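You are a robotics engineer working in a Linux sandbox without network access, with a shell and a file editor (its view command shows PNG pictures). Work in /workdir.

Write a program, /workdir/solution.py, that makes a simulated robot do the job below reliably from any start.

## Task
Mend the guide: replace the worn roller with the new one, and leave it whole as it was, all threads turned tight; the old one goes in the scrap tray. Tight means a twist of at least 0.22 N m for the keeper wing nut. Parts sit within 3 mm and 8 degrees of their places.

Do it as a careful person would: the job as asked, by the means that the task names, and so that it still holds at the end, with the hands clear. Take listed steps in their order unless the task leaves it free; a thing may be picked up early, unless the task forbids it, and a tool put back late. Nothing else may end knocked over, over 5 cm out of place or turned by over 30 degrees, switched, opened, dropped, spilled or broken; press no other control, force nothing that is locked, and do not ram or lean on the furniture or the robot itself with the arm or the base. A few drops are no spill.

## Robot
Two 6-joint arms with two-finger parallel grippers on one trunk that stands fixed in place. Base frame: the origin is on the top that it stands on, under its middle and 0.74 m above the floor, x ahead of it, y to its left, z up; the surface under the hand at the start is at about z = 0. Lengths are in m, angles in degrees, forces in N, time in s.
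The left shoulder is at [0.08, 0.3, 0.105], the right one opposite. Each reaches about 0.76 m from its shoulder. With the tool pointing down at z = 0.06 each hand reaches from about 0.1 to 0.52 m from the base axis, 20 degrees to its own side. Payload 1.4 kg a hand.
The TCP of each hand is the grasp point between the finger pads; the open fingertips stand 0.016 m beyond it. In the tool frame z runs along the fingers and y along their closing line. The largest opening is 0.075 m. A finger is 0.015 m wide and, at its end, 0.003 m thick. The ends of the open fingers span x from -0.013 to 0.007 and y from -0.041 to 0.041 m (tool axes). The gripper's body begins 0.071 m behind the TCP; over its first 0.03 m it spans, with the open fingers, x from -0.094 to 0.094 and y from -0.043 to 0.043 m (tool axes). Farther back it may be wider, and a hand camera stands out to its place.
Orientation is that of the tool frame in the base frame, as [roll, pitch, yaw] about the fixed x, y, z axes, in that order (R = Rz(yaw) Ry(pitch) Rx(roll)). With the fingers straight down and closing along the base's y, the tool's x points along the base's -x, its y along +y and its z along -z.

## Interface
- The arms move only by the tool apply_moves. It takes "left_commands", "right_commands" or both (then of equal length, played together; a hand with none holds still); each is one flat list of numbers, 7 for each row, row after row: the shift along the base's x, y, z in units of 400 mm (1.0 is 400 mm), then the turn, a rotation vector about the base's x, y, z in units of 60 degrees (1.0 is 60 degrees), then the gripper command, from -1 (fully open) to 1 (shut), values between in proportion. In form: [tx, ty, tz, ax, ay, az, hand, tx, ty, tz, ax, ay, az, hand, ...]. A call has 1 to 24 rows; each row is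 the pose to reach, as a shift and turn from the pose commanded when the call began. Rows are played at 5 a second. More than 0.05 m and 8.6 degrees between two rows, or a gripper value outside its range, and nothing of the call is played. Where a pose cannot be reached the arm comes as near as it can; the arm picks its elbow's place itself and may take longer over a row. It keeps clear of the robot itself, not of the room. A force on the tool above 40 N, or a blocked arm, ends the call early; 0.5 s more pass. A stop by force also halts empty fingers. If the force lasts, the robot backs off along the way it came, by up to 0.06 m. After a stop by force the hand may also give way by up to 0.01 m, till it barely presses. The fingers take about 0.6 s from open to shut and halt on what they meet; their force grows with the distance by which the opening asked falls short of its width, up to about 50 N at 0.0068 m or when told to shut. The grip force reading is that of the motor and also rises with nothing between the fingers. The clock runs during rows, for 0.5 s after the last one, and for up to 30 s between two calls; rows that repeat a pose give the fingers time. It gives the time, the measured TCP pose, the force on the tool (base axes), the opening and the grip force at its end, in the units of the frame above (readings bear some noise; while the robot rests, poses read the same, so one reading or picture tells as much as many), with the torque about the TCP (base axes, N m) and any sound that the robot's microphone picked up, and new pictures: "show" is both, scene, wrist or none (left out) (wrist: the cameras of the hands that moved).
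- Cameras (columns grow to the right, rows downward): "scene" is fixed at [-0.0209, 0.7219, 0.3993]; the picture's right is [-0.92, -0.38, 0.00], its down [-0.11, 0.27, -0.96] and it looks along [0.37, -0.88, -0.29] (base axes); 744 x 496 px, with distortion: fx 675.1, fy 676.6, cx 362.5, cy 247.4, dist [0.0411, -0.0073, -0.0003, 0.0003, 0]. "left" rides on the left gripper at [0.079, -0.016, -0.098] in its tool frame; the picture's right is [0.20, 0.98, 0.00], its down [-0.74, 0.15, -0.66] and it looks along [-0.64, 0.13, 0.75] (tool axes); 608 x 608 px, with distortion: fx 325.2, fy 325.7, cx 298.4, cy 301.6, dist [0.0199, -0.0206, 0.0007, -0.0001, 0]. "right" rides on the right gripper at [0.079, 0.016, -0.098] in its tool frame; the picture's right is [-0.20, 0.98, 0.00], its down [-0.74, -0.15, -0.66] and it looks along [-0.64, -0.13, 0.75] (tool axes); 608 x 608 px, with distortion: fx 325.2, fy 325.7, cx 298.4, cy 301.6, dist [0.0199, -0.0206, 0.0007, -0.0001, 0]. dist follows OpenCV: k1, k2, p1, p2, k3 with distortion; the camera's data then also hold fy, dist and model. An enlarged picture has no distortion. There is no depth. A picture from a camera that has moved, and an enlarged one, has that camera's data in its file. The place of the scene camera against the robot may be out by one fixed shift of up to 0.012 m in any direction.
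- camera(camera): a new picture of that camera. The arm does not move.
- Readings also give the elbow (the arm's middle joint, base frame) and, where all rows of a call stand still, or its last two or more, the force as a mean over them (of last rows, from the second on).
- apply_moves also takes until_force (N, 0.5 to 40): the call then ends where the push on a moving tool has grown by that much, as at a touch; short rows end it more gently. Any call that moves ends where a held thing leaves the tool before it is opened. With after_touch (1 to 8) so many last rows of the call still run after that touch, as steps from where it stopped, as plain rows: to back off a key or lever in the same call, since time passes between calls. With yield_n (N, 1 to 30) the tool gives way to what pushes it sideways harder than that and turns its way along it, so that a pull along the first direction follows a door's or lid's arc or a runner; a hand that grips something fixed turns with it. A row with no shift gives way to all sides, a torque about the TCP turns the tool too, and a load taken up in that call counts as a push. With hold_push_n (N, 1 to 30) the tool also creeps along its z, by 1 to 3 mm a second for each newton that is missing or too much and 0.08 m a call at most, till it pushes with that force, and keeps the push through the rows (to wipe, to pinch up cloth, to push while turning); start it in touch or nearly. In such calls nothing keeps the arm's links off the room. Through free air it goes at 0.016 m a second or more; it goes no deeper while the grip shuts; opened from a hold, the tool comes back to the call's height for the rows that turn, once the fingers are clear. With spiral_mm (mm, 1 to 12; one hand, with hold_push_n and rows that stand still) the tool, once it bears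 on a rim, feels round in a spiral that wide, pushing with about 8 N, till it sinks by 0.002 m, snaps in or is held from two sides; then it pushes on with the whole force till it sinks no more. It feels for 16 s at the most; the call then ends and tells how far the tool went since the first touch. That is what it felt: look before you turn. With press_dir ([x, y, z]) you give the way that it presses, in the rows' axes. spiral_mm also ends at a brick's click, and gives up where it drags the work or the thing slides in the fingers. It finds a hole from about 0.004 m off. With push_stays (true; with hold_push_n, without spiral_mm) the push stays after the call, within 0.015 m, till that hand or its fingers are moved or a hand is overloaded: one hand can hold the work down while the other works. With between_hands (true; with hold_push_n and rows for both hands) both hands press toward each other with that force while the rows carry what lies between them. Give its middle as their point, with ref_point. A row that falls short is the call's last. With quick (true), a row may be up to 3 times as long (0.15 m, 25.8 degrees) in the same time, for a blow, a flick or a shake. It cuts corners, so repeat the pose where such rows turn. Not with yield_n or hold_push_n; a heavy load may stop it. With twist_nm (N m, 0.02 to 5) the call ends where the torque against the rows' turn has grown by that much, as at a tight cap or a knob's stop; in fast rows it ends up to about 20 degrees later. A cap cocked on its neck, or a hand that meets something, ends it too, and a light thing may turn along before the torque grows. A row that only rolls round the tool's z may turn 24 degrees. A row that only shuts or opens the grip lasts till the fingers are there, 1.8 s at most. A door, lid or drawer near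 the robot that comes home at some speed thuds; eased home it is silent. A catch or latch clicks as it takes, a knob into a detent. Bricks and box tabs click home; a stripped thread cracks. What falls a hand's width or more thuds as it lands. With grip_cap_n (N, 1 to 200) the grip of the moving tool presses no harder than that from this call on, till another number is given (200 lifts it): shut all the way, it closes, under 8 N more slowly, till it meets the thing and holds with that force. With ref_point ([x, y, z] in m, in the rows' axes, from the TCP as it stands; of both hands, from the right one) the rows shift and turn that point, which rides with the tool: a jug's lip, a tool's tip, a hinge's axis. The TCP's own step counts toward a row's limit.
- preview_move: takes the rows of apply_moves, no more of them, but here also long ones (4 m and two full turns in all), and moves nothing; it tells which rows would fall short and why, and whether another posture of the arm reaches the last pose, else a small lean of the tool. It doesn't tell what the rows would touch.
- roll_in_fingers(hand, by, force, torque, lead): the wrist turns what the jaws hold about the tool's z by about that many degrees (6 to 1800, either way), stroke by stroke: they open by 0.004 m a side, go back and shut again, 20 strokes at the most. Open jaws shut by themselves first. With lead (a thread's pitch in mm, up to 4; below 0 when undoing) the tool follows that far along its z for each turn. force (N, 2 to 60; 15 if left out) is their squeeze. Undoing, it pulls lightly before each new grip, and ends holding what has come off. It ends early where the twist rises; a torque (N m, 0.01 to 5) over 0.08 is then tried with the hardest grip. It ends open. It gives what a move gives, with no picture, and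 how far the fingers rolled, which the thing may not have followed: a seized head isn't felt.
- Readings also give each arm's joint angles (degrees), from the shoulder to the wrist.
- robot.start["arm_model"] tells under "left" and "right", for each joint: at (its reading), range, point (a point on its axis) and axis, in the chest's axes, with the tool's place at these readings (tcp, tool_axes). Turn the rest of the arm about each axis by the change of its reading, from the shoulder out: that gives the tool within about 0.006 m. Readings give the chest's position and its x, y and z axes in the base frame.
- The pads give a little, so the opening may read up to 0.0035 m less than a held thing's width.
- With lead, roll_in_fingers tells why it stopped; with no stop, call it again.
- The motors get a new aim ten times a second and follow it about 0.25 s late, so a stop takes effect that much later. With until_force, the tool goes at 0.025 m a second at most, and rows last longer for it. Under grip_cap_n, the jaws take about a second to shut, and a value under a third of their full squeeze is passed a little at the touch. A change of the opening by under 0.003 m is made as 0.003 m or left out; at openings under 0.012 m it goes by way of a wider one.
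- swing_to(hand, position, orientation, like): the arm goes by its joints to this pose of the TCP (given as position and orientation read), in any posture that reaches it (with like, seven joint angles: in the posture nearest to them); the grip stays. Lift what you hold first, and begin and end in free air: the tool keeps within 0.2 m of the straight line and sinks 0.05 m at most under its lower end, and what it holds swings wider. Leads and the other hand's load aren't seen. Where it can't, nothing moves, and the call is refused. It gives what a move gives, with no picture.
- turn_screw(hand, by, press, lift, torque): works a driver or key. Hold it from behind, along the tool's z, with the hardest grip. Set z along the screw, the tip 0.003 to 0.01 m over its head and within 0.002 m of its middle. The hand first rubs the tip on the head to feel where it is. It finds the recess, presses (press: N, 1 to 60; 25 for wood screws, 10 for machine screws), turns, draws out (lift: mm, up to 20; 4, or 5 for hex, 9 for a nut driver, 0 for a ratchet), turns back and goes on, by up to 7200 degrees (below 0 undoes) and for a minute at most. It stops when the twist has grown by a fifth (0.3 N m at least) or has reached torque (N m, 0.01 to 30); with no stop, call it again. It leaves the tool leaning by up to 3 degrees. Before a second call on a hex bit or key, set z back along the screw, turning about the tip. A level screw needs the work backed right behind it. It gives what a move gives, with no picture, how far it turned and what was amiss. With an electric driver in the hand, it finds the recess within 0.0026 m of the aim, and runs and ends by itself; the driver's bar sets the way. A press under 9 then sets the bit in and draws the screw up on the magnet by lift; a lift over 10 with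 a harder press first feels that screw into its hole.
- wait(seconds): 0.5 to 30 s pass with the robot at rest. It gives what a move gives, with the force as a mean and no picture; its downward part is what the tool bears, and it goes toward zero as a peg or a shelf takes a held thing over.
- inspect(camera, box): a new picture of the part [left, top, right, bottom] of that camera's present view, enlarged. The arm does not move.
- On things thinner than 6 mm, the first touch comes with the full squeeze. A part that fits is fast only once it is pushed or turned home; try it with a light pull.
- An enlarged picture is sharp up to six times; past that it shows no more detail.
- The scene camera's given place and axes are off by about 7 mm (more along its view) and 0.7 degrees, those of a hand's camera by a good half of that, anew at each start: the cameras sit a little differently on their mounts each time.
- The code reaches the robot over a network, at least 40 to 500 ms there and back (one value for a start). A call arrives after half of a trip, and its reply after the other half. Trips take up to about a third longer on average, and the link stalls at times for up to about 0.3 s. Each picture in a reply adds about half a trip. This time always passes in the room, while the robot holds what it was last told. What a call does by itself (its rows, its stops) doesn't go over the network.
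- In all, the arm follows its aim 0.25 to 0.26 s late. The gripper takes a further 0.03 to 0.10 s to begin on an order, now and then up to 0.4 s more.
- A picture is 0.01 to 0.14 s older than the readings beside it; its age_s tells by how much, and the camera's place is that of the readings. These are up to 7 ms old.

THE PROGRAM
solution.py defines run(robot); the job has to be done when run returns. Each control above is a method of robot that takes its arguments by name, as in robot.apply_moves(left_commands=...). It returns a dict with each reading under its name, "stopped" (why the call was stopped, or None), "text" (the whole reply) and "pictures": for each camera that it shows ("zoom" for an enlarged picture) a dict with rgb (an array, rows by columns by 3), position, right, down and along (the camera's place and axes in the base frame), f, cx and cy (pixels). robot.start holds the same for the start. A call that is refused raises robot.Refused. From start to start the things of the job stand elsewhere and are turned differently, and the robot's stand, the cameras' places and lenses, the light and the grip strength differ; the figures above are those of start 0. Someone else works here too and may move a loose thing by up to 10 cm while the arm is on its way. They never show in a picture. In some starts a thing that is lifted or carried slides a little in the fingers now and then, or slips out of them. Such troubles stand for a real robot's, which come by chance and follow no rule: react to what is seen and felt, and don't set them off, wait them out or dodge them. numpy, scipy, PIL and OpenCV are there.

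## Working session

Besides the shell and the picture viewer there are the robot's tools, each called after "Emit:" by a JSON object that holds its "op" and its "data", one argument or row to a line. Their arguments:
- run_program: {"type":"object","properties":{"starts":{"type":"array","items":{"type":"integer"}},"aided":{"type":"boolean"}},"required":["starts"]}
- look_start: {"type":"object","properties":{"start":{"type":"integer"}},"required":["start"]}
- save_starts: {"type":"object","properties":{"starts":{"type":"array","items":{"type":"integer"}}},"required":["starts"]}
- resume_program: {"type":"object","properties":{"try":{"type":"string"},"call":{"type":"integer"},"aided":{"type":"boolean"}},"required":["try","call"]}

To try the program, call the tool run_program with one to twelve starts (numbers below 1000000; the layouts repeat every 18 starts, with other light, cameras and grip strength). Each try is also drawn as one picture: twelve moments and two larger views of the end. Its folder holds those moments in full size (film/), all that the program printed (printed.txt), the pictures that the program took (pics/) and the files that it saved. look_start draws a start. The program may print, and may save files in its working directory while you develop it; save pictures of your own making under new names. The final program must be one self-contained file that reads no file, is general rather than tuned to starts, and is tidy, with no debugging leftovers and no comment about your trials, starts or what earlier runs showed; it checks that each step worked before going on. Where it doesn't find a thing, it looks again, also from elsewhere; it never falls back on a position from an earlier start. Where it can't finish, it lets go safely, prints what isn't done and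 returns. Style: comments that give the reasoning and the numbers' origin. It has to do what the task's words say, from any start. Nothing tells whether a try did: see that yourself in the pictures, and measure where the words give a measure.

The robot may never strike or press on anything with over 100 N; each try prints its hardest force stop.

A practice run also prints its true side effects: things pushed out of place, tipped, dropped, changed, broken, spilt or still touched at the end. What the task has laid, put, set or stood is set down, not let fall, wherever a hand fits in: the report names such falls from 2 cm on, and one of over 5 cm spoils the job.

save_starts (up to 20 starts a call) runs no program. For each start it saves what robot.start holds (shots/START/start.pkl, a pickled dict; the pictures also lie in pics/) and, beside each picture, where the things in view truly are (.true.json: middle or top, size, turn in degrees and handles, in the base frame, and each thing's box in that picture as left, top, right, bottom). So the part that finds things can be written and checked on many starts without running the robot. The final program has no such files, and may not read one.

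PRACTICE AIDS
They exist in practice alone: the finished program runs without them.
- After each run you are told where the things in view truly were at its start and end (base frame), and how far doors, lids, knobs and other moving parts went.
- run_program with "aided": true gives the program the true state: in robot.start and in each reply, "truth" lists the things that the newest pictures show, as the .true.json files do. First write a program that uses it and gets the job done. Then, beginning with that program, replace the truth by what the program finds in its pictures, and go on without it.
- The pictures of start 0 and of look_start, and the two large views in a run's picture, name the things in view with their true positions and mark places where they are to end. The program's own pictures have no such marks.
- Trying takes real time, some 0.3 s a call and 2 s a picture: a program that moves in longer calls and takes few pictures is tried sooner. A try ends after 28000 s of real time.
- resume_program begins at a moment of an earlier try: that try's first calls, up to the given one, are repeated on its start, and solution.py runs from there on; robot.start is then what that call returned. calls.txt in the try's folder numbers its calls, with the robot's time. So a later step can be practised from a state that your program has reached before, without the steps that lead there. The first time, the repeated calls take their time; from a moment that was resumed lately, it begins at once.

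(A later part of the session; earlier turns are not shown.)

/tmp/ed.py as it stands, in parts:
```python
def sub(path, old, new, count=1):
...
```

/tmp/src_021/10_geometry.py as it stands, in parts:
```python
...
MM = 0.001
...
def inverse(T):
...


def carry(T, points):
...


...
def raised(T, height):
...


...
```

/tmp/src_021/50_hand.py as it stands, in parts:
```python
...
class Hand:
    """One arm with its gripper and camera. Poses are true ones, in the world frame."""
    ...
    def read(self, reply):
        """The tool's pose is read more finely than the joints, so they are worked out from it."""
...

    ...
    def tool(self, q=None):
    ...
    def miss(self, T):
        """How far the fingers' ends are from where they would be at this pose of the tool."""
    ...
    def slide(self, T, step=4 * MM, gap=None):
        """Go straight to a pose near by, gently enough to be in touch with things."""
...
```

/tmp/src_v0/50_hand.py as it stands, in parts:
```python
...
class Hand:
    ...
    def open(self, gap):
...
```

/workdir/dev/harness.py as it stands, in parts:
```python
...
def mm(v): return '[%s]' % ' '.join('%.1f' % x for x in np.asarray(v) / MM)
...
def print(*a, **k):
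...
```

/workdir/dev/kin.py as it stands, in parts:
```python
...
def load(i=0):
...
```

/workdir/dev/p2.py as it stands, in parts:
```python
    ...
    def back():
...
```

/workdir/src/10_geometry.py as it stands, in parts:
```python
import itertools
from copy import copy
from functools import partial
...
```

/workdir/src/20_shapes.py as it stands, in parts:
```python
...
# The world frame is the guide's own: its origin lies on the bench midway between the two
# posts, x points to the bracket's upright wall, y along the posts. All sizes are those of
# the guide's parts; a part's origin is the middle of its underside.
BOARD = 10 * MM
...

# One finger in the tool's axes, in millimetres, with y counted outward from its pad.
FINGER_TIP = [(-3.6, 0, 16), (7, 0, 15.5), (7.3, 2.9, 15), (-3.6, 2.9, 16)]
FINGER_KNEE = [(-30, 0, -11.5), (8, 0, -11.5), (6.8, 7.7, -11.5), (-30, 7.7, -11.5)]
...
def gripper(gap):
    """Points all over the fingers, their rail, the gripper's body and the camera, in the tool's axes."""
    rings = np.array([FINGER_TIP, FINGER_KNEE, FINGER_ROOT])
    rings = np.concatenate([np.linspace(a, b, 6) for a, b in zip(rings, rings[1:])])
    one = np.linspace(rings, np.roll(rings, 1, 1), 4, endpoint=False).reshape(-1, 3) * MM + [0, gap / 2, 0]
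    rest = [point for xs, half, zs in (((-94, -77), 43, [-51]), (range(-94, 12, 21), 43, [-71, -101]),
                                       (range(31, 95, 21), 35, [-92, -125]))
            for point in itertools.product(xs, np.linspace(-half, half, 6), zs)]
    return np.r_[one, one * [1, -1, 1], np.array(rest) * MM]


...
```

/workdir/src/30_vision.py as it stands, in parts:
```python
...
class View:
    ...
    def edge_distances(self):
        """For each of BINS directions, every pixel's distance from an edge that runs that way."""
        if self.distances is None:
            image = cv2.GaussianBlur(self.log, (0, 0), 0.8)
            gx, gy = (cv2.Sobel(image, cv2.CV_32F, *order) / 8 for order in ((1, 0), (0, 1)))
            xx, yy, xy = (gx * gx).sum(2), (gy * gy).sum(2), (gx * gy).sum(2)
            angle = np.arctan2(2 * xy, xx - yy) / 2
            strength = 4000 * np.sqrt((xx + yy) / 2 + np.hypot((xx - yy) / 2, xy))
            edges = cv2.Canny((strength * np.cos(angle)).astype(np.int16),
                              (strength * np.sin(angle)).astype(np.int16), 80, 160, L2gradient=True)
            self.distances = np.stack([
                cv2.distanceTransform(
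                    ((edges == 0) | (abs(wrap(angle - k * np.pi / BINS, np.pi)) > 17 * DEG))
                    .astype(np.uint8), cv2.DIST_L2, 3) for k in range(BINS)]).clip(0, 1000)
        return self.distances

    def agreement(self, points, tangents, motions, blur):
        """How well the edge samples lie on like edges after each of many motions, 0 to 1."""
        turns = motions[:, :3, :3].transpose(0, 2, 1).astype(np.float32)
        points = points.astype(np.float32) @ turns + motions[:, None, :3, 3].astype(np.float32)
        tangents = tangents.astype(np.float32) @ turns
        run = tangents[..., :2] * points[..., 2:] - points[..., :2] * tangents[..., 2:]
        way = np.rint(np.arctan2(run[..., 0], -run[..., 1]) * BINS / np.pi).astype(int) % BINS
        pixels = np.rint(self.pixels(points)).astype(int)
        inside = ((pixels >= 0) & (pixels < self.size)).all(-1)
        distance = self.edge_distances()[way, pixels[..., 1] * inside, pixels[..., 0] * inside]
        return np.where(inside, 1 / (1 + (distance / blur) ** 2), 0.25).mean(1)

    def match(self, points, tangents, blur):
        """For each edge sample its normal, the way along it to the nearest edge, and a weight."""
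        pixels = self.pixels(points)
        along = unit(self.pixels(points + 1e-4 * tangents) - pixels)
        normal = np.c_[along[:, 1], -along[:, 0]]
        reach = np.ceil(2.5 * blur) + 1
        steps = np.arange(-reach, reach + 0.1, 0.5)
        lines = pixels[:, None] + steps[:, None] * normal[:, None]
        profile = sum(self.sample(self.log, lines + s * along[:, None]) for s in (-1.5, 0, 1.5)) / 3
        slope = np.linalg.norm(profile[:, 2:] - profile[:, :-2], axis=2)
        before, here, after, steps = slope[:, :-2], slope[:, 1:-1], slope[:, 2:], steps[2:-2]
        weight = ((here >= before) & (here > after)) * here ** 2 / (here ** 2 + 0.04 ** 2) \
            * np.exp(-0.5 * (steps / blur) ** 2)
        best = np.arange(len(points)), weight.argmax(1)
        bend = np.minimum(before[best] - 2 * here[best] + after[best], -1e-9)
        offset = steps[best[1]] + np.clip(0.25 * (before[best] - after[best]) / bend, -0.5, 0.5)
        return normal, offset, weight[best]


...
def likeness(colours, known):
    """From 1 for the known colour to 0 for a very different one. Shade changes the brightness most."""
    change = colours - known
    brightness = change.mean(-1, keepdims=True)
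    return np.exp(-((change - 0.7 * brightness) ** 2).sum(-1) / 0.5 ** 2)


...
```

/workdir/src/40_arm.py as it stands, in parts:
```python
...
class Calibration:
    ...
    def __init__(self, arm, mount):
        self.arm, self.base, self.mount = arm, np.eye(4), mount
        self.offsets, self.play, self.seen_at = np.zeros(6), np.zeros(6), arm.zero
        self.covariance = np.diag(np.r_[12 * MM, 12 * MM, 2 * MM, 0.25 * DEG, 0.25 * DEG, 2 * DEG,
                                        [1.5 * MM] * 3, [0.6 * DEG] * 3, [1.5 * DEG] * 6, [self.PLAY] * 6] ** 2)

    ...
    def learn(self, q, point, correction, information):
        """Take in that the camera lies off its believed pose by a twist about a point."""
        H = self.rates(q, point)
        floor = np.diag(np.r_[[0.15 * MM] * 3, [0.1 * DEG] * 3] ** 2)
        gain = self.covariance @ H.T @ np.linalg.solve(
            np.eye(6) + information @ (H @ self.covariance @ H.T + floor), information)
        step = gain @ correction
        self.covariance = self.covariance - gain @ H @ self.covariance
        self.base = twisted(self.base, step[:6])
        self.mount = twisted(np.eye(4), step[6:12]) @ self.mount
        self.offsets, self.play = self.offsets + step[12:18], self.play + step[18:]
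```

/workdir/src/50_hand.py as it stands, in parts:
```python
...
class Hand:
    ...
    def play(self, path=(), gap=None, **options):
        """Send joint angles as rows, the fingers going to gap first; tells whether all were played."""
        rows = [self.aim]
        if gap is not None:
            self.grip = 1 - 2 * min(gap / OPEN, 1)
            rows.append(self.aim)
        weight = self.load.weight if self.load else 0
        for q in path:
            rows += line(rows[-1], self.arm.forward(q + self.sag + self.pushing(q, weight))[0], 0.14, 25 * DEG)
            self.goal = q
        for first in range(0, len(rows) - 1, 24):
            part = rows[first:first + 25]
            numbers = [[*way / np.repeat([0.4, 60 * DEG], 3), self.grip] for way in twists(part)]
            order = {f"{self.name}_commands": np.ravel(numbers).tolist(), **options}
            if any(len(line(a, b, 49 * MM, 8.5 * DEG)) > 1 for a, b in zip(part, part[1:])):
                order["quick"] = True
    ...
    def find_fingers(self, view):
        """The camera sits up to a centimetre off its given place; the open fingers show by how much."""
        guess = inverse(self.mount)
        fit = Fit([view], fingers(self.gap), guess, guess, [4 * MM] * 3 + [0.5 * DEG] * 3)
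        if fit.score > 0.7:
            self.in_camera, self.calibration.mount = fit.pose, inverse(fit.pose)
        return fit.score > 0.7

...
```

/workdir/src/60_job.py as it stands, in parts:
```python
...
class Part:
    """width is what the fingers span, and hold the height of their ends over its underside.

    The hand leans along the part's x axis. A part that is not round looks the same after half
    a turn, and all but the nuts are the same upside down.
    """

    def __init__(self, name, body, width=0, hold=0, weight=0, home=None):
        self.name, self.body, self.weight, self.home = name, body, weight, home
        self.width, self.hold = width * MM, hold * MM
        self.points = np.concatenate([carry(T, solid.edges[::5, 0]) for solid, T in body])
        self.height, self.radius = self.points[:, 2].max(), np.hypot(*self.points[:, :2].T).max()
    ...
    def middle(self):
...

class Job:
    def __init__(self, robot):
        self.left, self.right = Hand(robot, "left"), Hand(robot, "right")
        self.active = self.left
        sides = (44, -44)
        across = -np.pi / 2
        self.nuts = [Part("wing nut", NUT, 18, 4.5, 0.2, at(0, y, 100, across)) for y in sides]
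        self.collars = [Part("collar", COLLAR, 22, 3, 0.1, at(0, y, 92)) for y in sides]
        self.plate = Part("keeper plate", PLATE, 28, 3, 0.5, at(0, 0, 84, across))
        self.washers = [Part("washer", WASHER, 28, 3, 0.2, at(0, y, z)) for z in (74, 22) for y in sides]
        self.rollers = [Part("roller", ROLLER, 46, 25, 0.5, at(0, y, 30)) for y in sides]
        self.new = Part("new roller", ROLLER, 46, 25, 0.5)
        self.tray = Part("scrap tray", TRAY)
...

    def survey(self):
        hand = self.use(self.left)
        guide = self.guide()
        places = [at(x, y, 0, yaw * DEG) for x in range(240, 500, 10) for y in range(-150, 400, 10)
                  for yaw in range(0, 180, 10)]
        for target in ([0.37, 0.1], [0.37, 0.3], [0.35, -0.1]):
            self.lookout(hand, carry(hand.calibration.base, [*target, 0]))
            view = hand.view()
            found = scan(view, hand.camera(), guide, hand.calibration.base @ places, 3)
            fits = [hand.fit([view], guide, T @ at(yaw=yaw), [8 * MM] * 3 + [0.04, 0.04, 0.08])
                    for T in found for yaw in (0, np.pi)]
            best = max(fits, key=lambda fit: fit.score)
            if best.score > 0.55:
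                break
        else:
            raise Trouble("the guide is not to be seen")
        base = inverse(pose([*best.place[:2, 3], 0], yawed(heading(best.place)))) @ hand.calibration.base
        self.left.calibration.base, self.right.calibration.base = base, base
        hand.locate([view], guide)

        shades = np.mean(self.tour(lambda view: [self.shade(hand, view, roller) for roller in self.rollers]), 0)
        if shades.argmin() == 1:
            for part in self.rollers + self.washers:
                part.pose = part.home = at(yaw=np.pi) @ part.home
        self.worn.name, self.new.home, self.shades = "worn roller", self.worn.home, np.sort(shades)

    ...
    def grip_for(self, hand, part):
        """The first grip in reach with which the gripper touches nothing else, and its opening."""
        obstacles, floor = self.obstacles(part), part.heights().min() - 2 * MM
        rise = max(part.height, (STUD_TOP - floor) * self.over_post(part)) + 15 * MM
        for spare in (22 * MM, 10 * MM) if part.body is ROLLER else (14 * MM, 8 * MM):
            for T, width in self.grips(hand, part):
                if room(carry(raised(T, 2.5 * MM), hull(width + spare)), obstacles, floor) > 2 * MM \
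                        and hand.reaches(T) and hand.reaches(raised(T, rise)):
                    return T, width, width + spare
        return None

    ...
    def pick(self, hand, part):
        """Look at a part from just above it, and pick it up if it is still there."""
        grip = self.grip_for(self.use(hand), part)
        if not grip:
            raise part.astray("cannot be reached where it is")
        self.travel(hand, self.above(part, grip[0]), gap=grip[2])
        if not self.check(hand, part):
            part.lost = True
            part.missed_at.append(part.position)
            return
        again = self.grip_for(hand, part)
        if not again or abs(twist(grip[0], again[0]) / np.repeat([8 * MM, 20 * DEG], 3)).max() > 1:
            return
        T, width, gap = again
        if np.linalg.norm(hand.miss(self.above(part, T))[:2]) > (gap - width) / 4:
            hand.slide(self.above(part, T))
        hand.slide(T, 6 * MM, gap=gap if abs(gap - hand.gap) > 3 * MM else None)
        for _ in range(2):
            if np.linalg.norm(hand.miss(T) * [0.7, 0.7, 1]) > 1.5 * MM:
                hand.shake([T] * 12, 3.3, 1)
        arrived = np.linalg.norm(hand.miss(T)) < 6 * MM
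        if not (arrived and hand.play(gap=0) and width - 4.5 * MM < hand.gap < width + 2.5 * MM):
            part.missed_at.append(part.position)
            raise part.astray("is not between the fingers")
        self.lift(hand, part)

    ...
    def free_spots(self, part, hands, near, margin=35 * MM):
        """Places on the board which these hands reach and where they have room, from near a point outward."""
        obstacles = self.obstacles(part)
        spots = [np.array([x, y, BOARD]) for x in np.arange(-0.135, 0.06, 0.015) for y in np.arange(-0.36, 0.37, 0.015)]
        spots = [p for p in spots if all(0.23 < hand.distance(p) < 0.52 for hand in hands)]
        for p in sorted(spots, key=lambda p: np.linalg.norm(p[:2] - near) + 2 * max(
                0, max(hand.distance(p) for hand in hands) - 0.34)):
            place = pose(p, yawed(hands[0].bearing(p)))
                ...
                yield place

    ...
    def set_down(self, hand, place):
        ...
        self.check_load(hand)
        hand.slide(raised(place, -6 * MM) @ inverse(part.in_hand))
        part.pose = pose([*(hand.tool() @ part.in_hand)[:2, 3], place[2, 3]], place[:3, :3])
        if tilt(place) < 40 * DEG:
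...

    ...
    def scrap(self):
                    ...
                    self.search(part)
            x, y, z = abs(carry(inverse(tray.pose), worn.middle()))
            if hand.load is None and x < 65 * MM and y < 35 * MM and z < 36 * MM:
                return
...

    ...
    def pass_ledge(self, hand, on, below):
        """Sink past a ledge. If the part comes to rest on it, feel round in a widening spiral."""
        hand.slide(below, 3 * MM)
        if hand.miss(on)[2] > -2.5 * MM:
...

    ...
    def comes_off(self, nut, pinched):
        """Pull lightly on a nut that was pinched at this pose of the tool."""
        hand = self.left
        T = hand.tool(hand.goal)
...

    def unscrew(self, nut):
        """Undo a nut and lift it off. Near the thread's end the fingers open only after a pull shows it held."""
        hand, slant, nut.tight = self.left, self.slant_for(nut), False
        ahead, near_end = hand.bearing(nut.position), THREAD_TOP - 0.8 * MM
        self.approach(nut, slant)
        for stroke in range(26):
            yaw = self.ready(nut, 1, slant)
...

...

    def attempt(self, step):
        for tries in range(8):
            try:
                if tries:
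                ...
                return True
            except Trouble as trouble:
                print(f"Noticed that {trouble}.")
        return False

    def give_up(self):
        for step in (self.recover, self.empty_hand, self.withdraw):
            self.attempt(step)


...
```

```bash
cd /workdir && cat /tmp/ed.py && rm -rf /tmp/src_pre22 && cp -r src /tmp/src_pre22 && cat > /tmp/t1.py <<'EOF'
exec(open('/tmp/ed.py').read())
sub(G, "import itertools\n", '''"""Mend the guide: replace its worn roller with the new one.

The guide is a bracket with two posts. Each post carries a washer, a roller and a washer; a keeper
plate lies across both, and on each post's stud a collar and a wing nut hold it down. The left hand
undoes the nuts, lays aside all that is above the worn roller, and passes that roller to the right
hand, which sets it in the scrap tray. Then the left hand builds the stack up again on the new
roller and turns both nuts tight.

The arms are soft and truly lie up to a centimetre from where they are read, while a part has
under a millimetre of play on its post. Two things make up for that: each sight of the guide
corrects a model of the arm (Calibration), and the joints are shaken free of their friction
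wherever the hand has to be exact (Hand.shake).

A part is looked at before it is gripped and after it is let go, and the fingers' gap is watched
while it is carried. One that has slipped or been moved is looked for, and the step is tried again.
"""
import itertools
''')

sub(S, '''# posts, x points to the bracket's upright wall, y along the posts. All sizes are those of
# the guide's parts; a part's origin is the middle of its underside.''',
'''# posts, x points to the bracket's upright wall, y from post to post. All sizes are those of
# the guide's parts, in millimetres; a part's origin is the middle of its underside.''')
sub(S, '''# One finger in the tool's axes, in millimetres, with y counted outward from its pad.
''', '''# One finger in the tool's axes, in millimetres, with y counted outward from its pad. Its end is as
# the robot's description gives it, and the rest is its outline in the hand camera's picture.
''')
sub(S, '''    """Points all over the fingers, their rail, the gripper's body and the camera, in the tool's axes."""
''', '''    """Points all over the fingers, their rail, the gripper's body and the camera, in the tool's axes.

    By the robot's description the body begins 71 mm behind the TCP and spans 94 by 43 mm to either side.
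    """
''')

sub(V, '''            strength = 4000 * np.sqrt(''', '''            # Scaled so that Canny's thresholds are a change of 2 and 4 % from one pixel to the next.
            strength = 4000 * np.sqrt(''')
sub(V, '''        """How well the edge samples lie on like edges after each of many motions, 0 to 1."""
''', '''        """How well the edge samples lie on like edges after each of many motions, 0 to 1.

        A sample outside the picture counts a quarter, about what it would get by chance.
        """
''')
sub(V, '''        """For each edge sample its normal, the way along it to the nearest edge, and a weight."""
''', '''        """For each edge sample its normal, the way along it to the nearest edge, and a weight.

        A slope of 4 % a pixel, a little above the cameras' grain, gets half the full weight.
        """
''')
sub(V, '''    """From 1 for the known colour to 0 for a very different one. Shade changes the brightness most."""
''', '''    """From 1 for the known colour to 0 for a very different one, both on the log scale.

    Shade changes the brightness most, so that counts for little. A tint of 0.4, more than the
    light or another camera gives, halves the likeness.
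    """
''')

sub(A, '''        self.covariance = np.diag(np.r_[12 * MM''', '''        # Joints that are 1.5 degrees out each give the 2 to 6 degrees by which the tool is misread.
        self.covariance = np.diag(np.r_[12 * MM''')
sub(A, '''        floor = np.diag(''', '''        # However sharp a picture is, the parts' shapes and the readings are no truer than this.
        floor = np.diag(''')

sub(H, '''        """Send joint angles as rows, the fingers going to gap first; tells whether all were played."""
''', '''        """Send joint angles as rows, the fingers going to gap first; tells whether all were played.

        A call takes 24 rows in units of 0.4 m and 60 degrees; a step from row to row may be 50 mm
        and 8.6 degrees, or three times that if quick. The pads give by up to 3.5 mm, so fingers
        that have closed by 5 mm have lost their load.
        """
''')
sub(H, '''        """The camera sits up to a centimetre off its given place; the open fingers show by how much."""
''', '''        """The camera sits up to a centimetre off its given place; the open fingers show by how much.

        Nothing hides them, so a true fit has most of their edges confirmed.
        """
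''')

sub(J, '''class Job:
    def __init__(self, robot):
''', '''class Job:
    """The steps of the repair, and what is believed about each part while they are done."""

    def __init__(self, robot):
''')
sub(J, '''    """width is what the fingers span, and hold the height of their ends over its underside.

    The hand leans along''', '''    """A loose thing of the job. home is its place in the guide, and mounted tells whether it is there.

    width is what the fingers span and hold the height of their ends over its underside, both in
    millimetres; weight is in newtons. The hand leans along''')
sub(J, '''    def survey(self):
        hand''', '''    def survey(self):
        """Find the guide anywhere in the left arm's reach, and tell by their shades which roller is worn."""
        hand''')
sub(J, '''        """The first grip in reach with which the gripper touches nothing else, and its opening."""
''', '''        """The first grip in reach with which the gripper touches nothing else, and its opening.

        Where there is room the fingers open by 7 mm a side or more, twice what the hand may be off.
        """
''')
sub(J, '''        arrived = np.linalg.norm(hand.miss(T)) < 6 * MM
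''', '''        # Friction leaves up to 3 mm; fingers that are held off by twice that stand on something.
        arrived = np.linalg.norm(hand.miss(T)) < 6 * MM
''')
sub(J, '''        """Places on the board which these hands reach and where they have room, from near a point outward."""
''', '''        """Places on the board which these hands reach and where they have room, from near a point outward.

        Friction grows as an arm stretches, so places over 0.34 m from its foot come later.
        """
''')
sub(J, '''        hand.slide(raised(place, -6 * MM) @ inverse(part.in_hand))
''', '''        # Aiming 6 mm too low makes sure of the touch; the soft arm then presses with 2 N or so.
        hand.slide(raised(place, -6 * MM) @ inverse(part.in_hand))
''')
sub(J, '''            x, y, z = abs(carry(inverse(tray.pose), worn.middle()))
''', '''            # Standing or lying on the tray's floor, the roller has its middle within these bounds.
            x, y, z = abs(carry(inverse(tray.pose), worn.middle()))
''')
sub(J, '''        """Sink past a ledge. If the part comes to rest on it, feel round in a widening spiral."""
''', '''        """Sink past a ledge. If the part comes to rest on it, feel round in a spiral that widens to 3 mm."""
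''')
sub(J, '''        """Pull lightly on a nut that was pinched at this pose of the tool."""
''', '''        """Pull on a nut that was pinched at this pose of the tool, by 7 mm; a free one follows over half of it."""
''')
sub(J, '''        """Undo a nut and lift it off. Near the thread's end the fingers open only after a pull shows it held."""
''', '''        """Undo a nut and lift it off. Near the thread's end the fingers open only after a pull shows it held.

        Its 7.7 mm of thread take 13 strokes of half a turn; twice as many are allowed.
        """
''')
sub(J, '''    def attempt(self, step):
''', '''    def attempt(self, step):
        """Each step begins by seeing what is left to do, so after any trouble it is simply tried again."""
''')
sub(J, '''            except Trouble as trouble:
                print(f"Noticed that {trouble}.")
''', '''            except Exception as trouble:  # A refused call or a failed reckoning is met in the same way.
                print(f"{type(trouble).__name__}: {trouble}")
''')
sub(J, '''    def give_up(self):
''', '''    def give_up(self):
        """Set down whatever is held, and draw the hand back."""
''')
EOF
python3 /tmp/t1.py && sed -n 14,24p src/60_job.py && awk 'length>120{print FILENAME": "FNR": "length}' src/*.py; cat /tmp/e6.out
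```

```text
def sub(path, old, new, count=1):
    s=open(path).read()
    assert s.count(old)==count, (path, old, s.count(old))
    open(path,'w').write(s.replace(old,new))
def between(path, a, b, new):
    s=open(path).read(); i=s.index(a); j=s.index(b,i); assert s.count(a)==1,(a,s.count(a))
    open(path,'w').write(s[:i]+new+s[j:])
G,S,V,A,H,J=['/workdir/src/'+f for f in '10_geometry.py 20_shapes.py 30_vision.py 40_arm.py 50_hand.py 60_job.py'.split()]


class Part:
    """A loose thing of the job. home is its place in the guide, and mounted tells whether it is there.

    width is what the fingers span and hold the height of their ends over its underside, both in
    millimetres; weight is in newtons. The hand leans along the part's x axis. A part that is not round looks the same after half
    a turn, and all but the nuts are the same upside down.
    """

    def __init__(self, name, body, width=0, hold=0, weight=0, home=None):
src/60_job.py: 20: 129
```

```bash
cd /workdir && cat > /tmp/t2.py <<'EOF'
exec(open('/tmp/ed.py').read())
sub(J, '''    millimetres; weight is in newtons. The hand leans along the part's x axis. A part that is not round looks the same after half
    a turn, and all but the nuts are the same upside down.
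''', '''    millimetres; weight is in newtons. The hand leans along the part's x axis. A part that is not
    round looks the same after half a turn, and all but the nuts are the same upside down.
''')
EOF
python3 /tmp/t2.py; ls runs/021_start18; cat dev/summ.py | head -50; ls runs/021_start18/*.json runs/021_start18/*.txt 2>/dev/null
```

```text
calls.txt
ck01.pkl
ck02.pkl
ck03.pkl
ck04.pkl
ck05.pkl
ck06.pkl
ck07.pkl
ck08.pkl
ck09.pkl
ck10.pkl
ck11.pkl
ck12.pkl
ck13.pkl
ck14.pkl
ck15.pkl
ck16.pkl
ck17.pkl
ck18.pkl
ck19.pkl
film
film.png
log.txt
o004_guide_1.jpg
o004_guide_2.jpg
o004_guide_3.jpg
o004_guide_4.jpg
o004_guide_5.jpg
o004_guide_6.jpg
o004_guide_7.jpg
o006_guide_8.jpg
o008_guide_9.jpg
o010_guide_10.jpg
o014_guide_11.jpg
o014_nut_12.jpg
o018_guide_13.jpg
o018_nut_14.jpg
o022_guide_15.jpg
o022_nut_16.jpg
o027_guide_17.jpg
o027_nut_18.jpg
o031_guide_19.jpg
o031_nut_20.jpg
o035_guide_21.jpg
o035_nut_22.jpg
o039_guide_23.jpg
o039_nut_24.jpg
o043_guide_25.jpg
o043_nut_26.jpg
o047_guide_27.jpg
o047_nut_28.jpg
o051_guide_29.jpg
o051_nut_30.jpg
o055_guide_31.jpg
o055_nut_32.jpg
o060_guide_33.jpg
o060_nut_34.jpg
o064_guide_35.jpg
o064_nut_36.jpg
o069_guide_37.jpg
o069_nut_38.jpg
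o075_guide_39.jpg
o075_nut_40.jpg
o082_nut_41.jpg
o086_nut_42.jpg
o092_guide_43.jpg
o092_nut_44.jpg
o096_guide_45.jpg
o096_nut_46.jpg
o100_guide_47.jpg
o100_nut_48.jpg
o106_guide_49.jpg
o106_nut_50.jpg
o110_guide_51.jpg
o110_nut_52.jpg
o114_guide_53.jpg
o114_nut_54.jpg
o118_guide_55.jpg
o118_nut_56.jpg
o123_guide_57.jpg
o123_nut_58.jpg
o127_guide_59.jpg
o127_nut_60.jpg
o131_guide_61.jpg
o131_nut_62.jpg
o135_guide_63.jpg
o135_nut_64.jpg
o141_guide_65.jpg
o141_nut_66.jpg
o145_guide_67.jpg
o145_nut_68.jpg
o149_guide_69.jpg
o149_nut_70.jpg
o156_guide_71.jpg
o156_nut_72.jpg
o163_nut_73.jpg
o167_nut_74.jpg
o172_collar_76.jpg
o172_guide_75.jpg
o179_collar_77.jpg
o183_collar_78.jpg
o189_collar_80.jpg
o189_guide_79.jpg
o195_collar_81.jpg
o199_collar_82.jpg
o204_guide_83.jpg
o204_plate_84.jpg
o214_plate_85.jpg
o218_plate_86.jpg
o226_guide_87.jpg
o226_washer_88.jpg
o232_washer_89.jpg
o236_washer_90.jpg
o243_guide_91.jpg
o245_guide_92.jpg
o247_guide_93.jpg
o247_tray_94.jpg
o247_tray_95.jpg
o247_tray_96.jpg
o247_tray_97.jpg
o248_tray_98.jpg
o250_guide_99.jpg
o251_tray_100.jpg
o253_guide_101.jpg
o253_roller_102.jpg
o253_roller_103.jpg
o253_roller_104.jpg
o253_roller_105.jpg
o253_roller_106.jpg
o253_roller_107.jpg
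o253_roller_108.jpg
o253_roller_109.jpg
o253_roller_110.jpg
o253_roller_111.jpg
o253_roller_112.jpg
o253_roller_113.jpg
o253_roller_114.jpg
o254_roller_115.jpg
o256_guide_116.jpg
o257_roller_117.jpg
o262_guide_118.jpg
o262_roller_119.jpg
o270_tray_120.jpg
o272_roller_121.jpg
o276_roller_122.jpg
o277_tray_123.jpg
o282_roller_124.jpg
o290_guide_125.jpg
o290_roller_129.jpg
o290_roller_130.jpg
o290_washer_126.jpg
o290_washer_127.jpg
o290_washer_128.jpg
o300_guide_131.jpg
o300_roller_132.jpg
o303_washer_133.jpg
o309_guide_134.jpg
o309_roller_138.jpg
o309_roller_139.jpg
o309_washer_135.jpg
o309_washer_136.jpg
o309_washer_137.jpg
o309_washer_140.jpg
o319_guide_141.jpg
o319_washer_142.jpg
o323_plate_143.jpg
o334_guide_144.jpg
o334_plate_151.jpg
o334_roller_149.jpg
o334_roller_150.jpg
o334_washer_145.jpg
o334_washer_146.jpg
o334_washer_147.jpg
o334_washer_148.jpg
o344_guide_152.jpg
o344_plate_153.jpg
o351_collar_154.jpg
o360_collar_163.jpg
o360_guide_155.jpg
o360_plate_156.jpg
o360_roller_161.jpg
o360_roller_162.jpg
o360_washer_157.jpg
o360_washer_158.jpg
o360_washer_159.jpg
o360_washer_160.jpg
o368_collar_165.jpg
o368_guide_164.jpg
o372_collar_166.jpg
o380_collar_168.jpg
o380_collar_176.jpg
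o380_guide_167.jpg
o380_plate_169.jpg
o380_roller_174.jpg
o380_roller_175.jpg
o380_washer_170.jpg
o380_washer_171.jpg
o380_washer_172.jpg
o380_washer_173.jpg
o388_collar_178.jpg
o388_guide_177.jpg
o392_nut_179.jpg
o399_collar_181.jpg
o399_collar_182.jpg
o399_guide_180.jpg
o399_nut_190.jpg
o399_plate_183.jpg
o399_roller_188.jpg
o399_roller_189.jpg
o399_washer_184.jpg
o399_washer_185.jpg
o399_washer_186.jpg
o399_washer_187.jpg
o409_guide_191.jpg
o409_nut_192.jpg
o414_guide_193.jpg
o414_nut_194.jpg
o418_guide_195.jpg
o418_nut_196.jpg
o422_guide_197.jpg
o422_nut_198.jpg
o426_guide_199.jpg
o426_nut_200.jpg
o430_guide_201.jpg
o430_nut_202.jpg
o434_guide_203.jpg
o434_nut_204.jpg
o438_guide_205.jpg
o438_nut_206.jpg
o444_guide_207.jpg
o444_nut_208.jpg
o448_guide_209.jpg
o448_nut_210.jpg
o452_guide_211.jpg
o452_nut_212.jpg
o457_guide_213.jpg
o457_nut_214.jpg
o461_guide_215.jpg
o461_nut_216.jpg
o488_guide_217.jpg
o488_nut_218.jpg
o510_guide_219.jpg
o510_nut_220.jpg
o514_nut_221.jpg
o523_collar_223.jpg
o523_collar_224.jpg
o523_guide_222.jpg
o523_nut_232.jpg
o523_plate_225.jpg
o523_roller_230.jpg
o523_roller_231.jpg
o523_washer_226.jpg
o523_washer_227.jpg
o523_washer_228.jpg
o523_washer_229.jpg
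o532_guide_233.jpg
o532_nut_234.jpg
o536_guide_235.jpg
o536_nut_236.jpg
o540_guide_237.jpg
o540_nut_238.jpg
o544_guide_239.jpg
o544_nut_240.jpg
o548_guide_241.jpg
o548_nut_242.jpg
o552_guide_243.jpg
o552_nut_244.jpg
o556_guide_245.jpg
o556_nut_246.jpg
o560_guide_247.jpg
o560_nut_248.jpg
o564_guide_249.jpg
o564_nut_250.jpg
o568_guide_251.jpg
o568_nut_252.jpg
o572_guide_253.jpg
o572_nut_254.jpg
o576_guide_255.jpg
o576_nut_256.jpg
o603_guide_257.jpg
o603_nut_258.jpg
o631_guide_259.jpg
o631_nut_260.jpg
o651_guide_261.jpg
o651_nut_262.jpg
o654_collar_264.jpg
o654_collar_265.jpg
o654_guide_263.jpg
o654_plate_266.jpg
o654_roller_271.jpg
o654_roller_272.jpg
o654_washer_267.jpg
o654_washer_268.jpg
o654_washer_269.jpg
o654_washer_270.jpg
o656_collar_274.jpg
o656_collar_275.jpg
o656_guide_273.jpg
o656_plate_276.jpg
o656_roller_281.jpg
o656_roller_282.jpg
o656_washer_277.jpg
o656_washer_278.jpg
o656_washer_279.jpg
o656_washer_280.jpg
o658_collar_284.jpg
o658_collar_285.jpg
o658_guide_283.jpg
o658_plate_286.jpg
o658_roller_291.jpg
o658_roller_292.jpg
o658_washer_287.jpg
o658_washer_288.jpg
o658_washer_289.jpg
o658_washer_290.jpg
o662_guide_293.jpg
o663_tray_294.jpg
o664_roller_295.jpg
pics
printed.txt
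record.pkl
solution.py
times.txt
# summ.py RUN : one block per start
import sys,glob,re
for d in sorted(glob.glob('/workdir/runs/%s_start*'%sys.argv[1]),key=lambda d:int(d.split('start')[-1])):
    if len(sys.argv)>2 and d.split('start')[-1] not in sys.argv[2:]: continue
    out=[]; 
    for l in open(d+'/log.txt'):
        if l.startswith('==='):
            m=re.search(r'=== (\w+).* t(\d+)',l); out.append('%s@%s'%m.groups())
        elif l.startswith('PRINT'): out.append('\n   <'+l[6:].strip().replace('Noticed that ','')+'>')
        elif '! call' in l and not re.search(r"None \['hardest", l) and 'twist' not in l and 'torque' not in l: out.append('\n   !'+l.strip()[7:150])
        elif 'Traceback' in l: out.append('TRACEBACK')
        elif re.match(r'\s*(SEARCH|TURN_UP)',l): out.append('('+' '.join(l.split()[:2]+l.split()[3:])+')')
    print(d.split('/')[-1],' '.join(out))
runs/021_start18/calls.txt
runs/021_start18/log.txt
runs/021_start18/printed.txt
runs/021_start18/times.txt
```

```bash
cd /workdir && cat > /tmp/y1.py <<'EOF'
import pickle,glob,sys
for d in sorted(glob.glob('/workdir/runs/%s_start*'%sys.argv[1])):
    rec=pickle.load(open(d+'/record.pkl','rb')); first={}; last={}
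    for r in rec:
        if not r['truth']: continue
        t=r['truth']['things'] if isinstance(r['truth'],dict) else r['truth']
        for x in t:
            if 'centre' in x: first.setdefault(x['name'],x); last[x['name']]=x
    print(d.split('/')[-1], ' | '.join('%s %.0f>%.0f t%.0f'%(n.replace('keeper ','')[:12],first[n]['yaw'],last[n]['yaw'],last[n]['tilt']) for n in first if 'plate' in n or 'nut' in n or 'bracket' in n or 'tray' in n))
print([ (k,v) for k,v in first.items()][:3]); print(list(first))
EOF
python3 /tmp/y1.py 021; cat /tmp/e6.out
```

```text
021_start1 plate -90>-90 t0 | wing nut -90>-64 t0 | scrap tray 6>6 t0 | guide bracke -90>-90 t0
021_start17 plate -90>-90 t0 | wing nut -90>-63 t0 | scrap tray -90>-90 t0 | guide bracke -90>-90 t0
021_start18 plate -90>-90 t0 | wing nut -90>-64 t0 | scrap tray -90>-90 t0 | guide bracke -90>-90 t0
021_start22 plate -90>-91 t0 | wing nut -90>-60 t0 | scrap tray -90>-90 t0 | guide bracke -90>-90 t0
021_start23 plate -90>-90 t0 | wing nut -90>-64 t0 | scrap tray -90>-90 t0 | guide bracke -90>-90 t0
021_start24 plate -90>-90 t0 | wing nut -90>-64 t0 | scrap tray -90>-90 t0 | guide bracke -90>-90 t0
021_start25 plate -90>-90 t0 | wing nut -90>-63 t0 | scrap tray -90>-90 t0 | guide bracke -90>-90 t0
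021_start3 plate -90>-90 t0 | wing nut -90>-53 t0 | guide bracke -90>-90 t0 | scrap tray -90>-90 t0
021_start31 plate -90>-90 t0 | wing nut -90>-51 t0 | guide bracke -90>-90 t0 | scrap tray -90>-90 t0
021_start33 plate -90>-91 t0 | wing nut -90>-61 t0 | scrap tray -90>-90 t0 | guide bracke -90>-90 t0
021_start34 plate -90>-90 t0 | wing nut -90>-68 t0 | scrap tray -90>-90 t0 | guide bracke -90>-90 t0
021_start35 plate -90>-90 t0 | wing nut -90>-60 t0 | scrap tray -90>-90 t0 | guide bracke -90>-90 t0
[('bronze washer', {'name': 'bronze washer', 'centre': [0.39, 0.119, 0.026], 'size': [0.028, 0.028, 0.008], 'yaw': -90.0, 'tilt': 0, 'foot_top_z': [0.022, 0.03]}), ('new roller', {'name': 'new roller', 'centre': [0.203, -0.113, 0.029], 'size': [0.047, 0.047, 0.044], 'yaw': -63.0, 'tilt': 22, 'foot_top_z': [-0.003, 0.061]}), ('keeper plate', {'name': 'keeper plate', 'centre': [0.39, 0.075, 0.088], 'size': [0.124, 0.028, 0.008], 'yaw': -90.0, 'tilt': 0, 'foot_top_z': [0.084, 0.092]})]
['bronze washer', 'new roller', 'keeper plate', 'spacer collar', 'keeper wing nut', 'worn roller', 'scrap tray', 'guide bracket', 'gate guide kitting board', 'green work t-shirt']
```

```bash
cd /workdir && cat > /tmp/y2.py <<'EOF'
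import pickle,glob,sys,numpy as np
for run in sys.argv[1:]:
  for d in sorted(glob.glob('/workdir/runs/%s_start*'%run)):
    rec=pickle.load(open(d+'/record.pkl','rb')); H={0:[],1:[]}; b=None
    for r in rec:
        if not r['truth']: continue
        t=r['truth']['things'] if isinstance(r['truth'],dict) else r['truth']
        for x in t:
            if x['name']=='guide bracket': b=x['centre']
        if b is None: continue
        for x in t:
            if 'centre' in x and 'nut' in x['name'] and abs(x['centre'][0]-b[0]+.005)<.004 and abs(abs(x['centre'][1]-b[1])-.044)<.004:
                H[int(x['centre'][1]<b[1])].append((r['n'],x['centre'][2],x['yaw'],r['name'],r['doubt'][0]))
    s=''
    for k in H:
        L=H[k]; i=max(j for j,x in enumerate(L) if x[1]>.1215) if any(x[1]>.1215 for x in L) else 0
        L=[x for x in L[i+1:] if x[3]=='nut' and x[4]<.001]
        if L: s+='  on z%.0f yaw %4.0f %4.0f end z%.0f yaw %4.0f shift %4.0f |'%(L[0][1]*1e3,L[0][2],L[1][2],L[-1][1]*1e3,L[-1][2],(L[-1][2]-L[0][2]+90)%180-90)
    print(d.split('/')[-1].ljust(12),b[:2],s)
EOF
python3 /tmp/y2.py 021 018; python3 -c "
import json;d=json.load(open('/workdir/shots/0/pics/000_scene.true.json')) if __import__('os').path.exists('/workdir/shots/0/pics/000_scene.true.json') else None
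print(str(d)[:2500])"; ls shots/0 shots/0/pics start0/pics; cat /tmp/e6.out
```

```text
021_start1   [0.395, 0.025]   on z118 yaw  -37  -37 end z111 yaw  -59 shift  -22 |  on z118 yaw  -45  -45 end z111 yaw  -64 shift  -19 |
021_start17  [0.395, 0.075]   on z118 yaw  -31  -31 end z111 yaw  -56 shift  -25 |  on z118 yaw  -41  -41 end z111 yaw  -63 shift  -22 |
021_start18  [0.345, 0.075]   on z118 yaw  -34  -34 end z111 yaw  -53 shift  -19 |  on z118 yaw  -44  -44 end z111 yaw  -64 shift  -20 |
021_start22  [0.345, 0.075]   on z118 yaw  -33  -33 end z111 yaw  -57 shift  -24 |  on z118 yaw  -43  -43 end z111 yaw  -60 shift  -17 |
021_start23  [0.345, 0.075]   on z118 yaw  -33  -33 end z111 yaw  -52 shift  -19 |  on z118 yaw  -44  -44 end z111 yaw  -64 shift  -20 |
021_start24  [0.345, 0.075]   on z118 yaw  -34  -34 end z111 yaw  -53 shift  -19 |  on z118 yaw  -45  -45 end z111 yaw  -64 shift  -19 |
021_start25  [0.345, 0.075]   on z118 yaw  -32  -32 end z111 yaw  -53 shift  -21 |  on z118 yaw  -43  -43 end z111 yaw  -63 shift  -20 |
021_start3   [0.395, 0.125]   on z118 yaw  -23  -23 end z111 yaw  -49 shift  -26 |  on z118 yaw  -35  -35 end z111 yaw  -53 shift  -18 |
021_start31  [0.395, 0.175]   on z118 yaw  -14  -14 end z111 yaw  -33 shift  -19 |  on z118 yaw  -26  -26 end z111 yaw  -51 shift  -25 |
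021_start33  [0.345, 0.076]   on z118 yaw  -31  -31 end z111 yaw  -49 shift  -18 |  on z118 yaw  -42  -42 end z111 yaw  -61 shift  -19 |
021_start34  [0.345, 0.075]   on z118 yaw  -36  -36 end z111 yaw  -55 shift  -19 |  on z118 yaw  -47  -47 end z111 yaw  -68 shift  -21 |
021_start35  [0.395, 0.075]   on z118 yaw  -30  -30 end z111 yaw  -55 shift  -25 |  on z118 yaw  -40  -40 end z111 yaw  -60 shift  -20 |
018_start18  [0.344, 0.077]   on z118 yaw  -35  -35 end z111 yaw  -36 shift   -1 |  on z118 yaw  135  135 end z111 yaw  111 shift  -24 |
018_start19  [0.395, 0.025]   on z118 yaw  -36  -36 end z111 yaw  -56 shift  -20 |  on z118 yaw  -46  -46 end z111 yaw  -64 shift  -18 |
018_start20  [0.345, 0.025]   on z118 yaw  -40  -40 end z111 yaw  -58 shift  -18 |  on z118 yaw  -47  -47 end z111 yaw  -71 shift  -24 |
018_start21  [0.395, 0.125]   on z118 yaw  -23  -23 end z111 yaw  -43 shift  -20 |  on z118 yaw  -34  -34 end z111 yaw  -54 shift  -20 |
018_start26  [0.395, 0.125]   on z118 yaw  -22  -22 end z111 yaw  -46 shift  -24 |  on z118 yaw  -33  -33 end z111 yaw  -52 shift  -19 |
018_start27  [0.345, 0.025]   on z118 yaw  -40  -40 end z111 yaw  -61 shift  -21 |  on z118 yaw  -49  -49 end z111 yaw  -70 shift  -21 |
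018_start28  [0.395, 0.125]   on z118 yaw  -22  -22 end z111 yaw  -42 shift  -20 |  on z118 yaw  -34  -34 end z111 yaw  -59 shift  -25 |
018_start29  [0.394, 0.075]   on z118 yaw  -28  -28 end z111 yaw  -47 shift  -19 |  on z118 yaw  -38  -38 end z111 yaw  -57 shift  -19 |
018_start30  [0.395, 0.075]   on z118 yaw  -29  -29 end z111 yaw  -46 shift  -17 |  on z118 yaw  -38  -38 end z111 yaw  -57 shift  -19 |
018_start31  [0.396, 0.174]   on z111 yaw  -90  -90 end z118 yaw  -97 shift   -7 |  on z111 yaw  -90  -90 end z118 yaw -108 shift  -18 |
018_start32  [0.345, 0.075]   on z118 yaw  -32  -32 end z111 yaw  -53 shift  -21 |  on z118 yaw  -42  -42 end z111 yaw  -61 shift  -19 |
018_start35  [0.395, 0.075]   on z111 yaw  -90  -90 end z118 yaw -120 shift  -30 |  on z111 yaw  -90  -90 end z118 yaw -127 shift  -37 |
{'time_s': 0.0, 'things': [{'name': 'bronze washer', 'centre': [0.34, 0.119, 0.026], 'size': [0.028, 0.028, 0.008], 'yaw': -90.0, 'tilt': 0, 'foot_top_z': [0.022, 0.03], 'box': [271, 379, 293, 384]}, {'name': 'bronze washer', 'centre': [0.34, 0.031, 0.026], 'size': [0.028, 0.028, 0.008], 'yaw': -90.0, 'tilt': 0, 'foot_top_z': [0.022, 0.03], 'box': [304, 348, 326, 353]}, {'name': 'bronze washer', 'centre': [0.34, 0.119, 0.078], 'size': [0.028, 0.028, 0.008], 'yaw': -90.0, 'tilt': 0, 'foot_top_z': [0.074, 0.082], 'box': [267, 331, 292, 343]}, {'name': 'bronze washer', 'centre': [0.34, 0.031, 0.078], 'size': [0.028, 0.028, 0.008], 'yaw': -90.0, 'tilt': 0, 'foot_top_z': [0.074, 0.082], 'box': [312, 304, 325, 315]}, {'name': 'new roller', 'centre': [0.253, -0.154, 0.032], 'size': [0.047, 0.047, 0.044], 'yaw': -54.0, 'tilt': 0, 'foot_top_z': [0.01, 0.054], 'box': [431, 283, 438, 296]}, {'name': 'new roller', 'centre': [0.34, 0.031, 0.052], 'size': [0.047, 0.047, 0.044],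 'yaw': -90.0, 'tilt': 0, 'foot_top_z': [0.03, 0.074], 'box': [296, 305, 332, 350]}, {'name': 'keeper plate', 'centre': [0.34, 0.075, 0.088], 'size': [0.124, 0.028, 0.008], 'yaw': -90.0, 'tilt': 0, 'foot_top_z': [0.084, 0.092], 'box': [263, 293, 327, 337]}, {'name': 'spacer collar', 'centre': [0.34, 0.119, 0.096], 'size': [0.023, 0.023, 0.008], 'yaw': -90.0, 'tilt': 0, 'foot_top_z': [0.092, 0.1], 'box': [269, 316, 289, 327]}, {'name': 'spacer collar', 'centre': [0.34, 0.031, 0.096], 'size': [0.023, 0.023, 0.008], 'yaw': -90.0, 'tilt': 0, 'foot_top_z': [0.092, 0.1], 'box': [304, 290, 322, 301]}, {'name': 'keeper wing nut', 'centre': [0.34, 0.119, 0.111], 'size': [0.04, 0.019, 0.022], 'yaw': -90.0, 'tilt': 0, 'foot_top_z': [0.1, 0.122], 'box': [268, 294, 289, 321]}, {'name': 'keeper wing nut', 'centre': [0.34, 0.031, 0.111], 'size': [0.04, 0.019, 0.022], 'yaw': -90.0, 'tilt': 0, 'foot_top_z': [0.1, 0.122], 'box': [304, 270, 322, 294]}, {'name': 'worn roller', 'centre': [0.34, 0.119, 0.052], 'size': [0.047, 0.047, 0.044], 'yaw': -90.0, 'tilt': 0, 'foot_top_z': [0.03, 0.074], 'box': [260, 331, 301, 382]}, {'name': 'guide scrap', 'top': [0.4, -0.16, 0.014], 'size': [0.164, 0.104], 'yaw': -90.0}, {'name': 'scrap tray', 'centre': [0.4, -0.16, 0.024], 'size': [0.17, 0.11, 0.028], 'yaw': -90.0, 'tilt': 0, 'foot_top_z': [0.01, 0.038], 'box': [279, 263, 354, 323]}, {'name': 'guide bracket', 'centre': [0.345, 0.075, 0.062], 'size': [0.18, 0.094, 0.103], 'yaw': -90.0, 'tilt': 0, 'foot_top_z': [0.01, 0.113], 'b
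shots/0:
pics
start.pkl

shots/0/pics:
000_left.json
000_left.png
000_left.true.json
000_right.json
000_right.png
000_right.true.json
000_scene.json
000_scene.png
000_scene.true.json

start0/pics:
000_left.json
000_left.png
000_right.json
000_right.png
000_scene.json
000_scene.png
```

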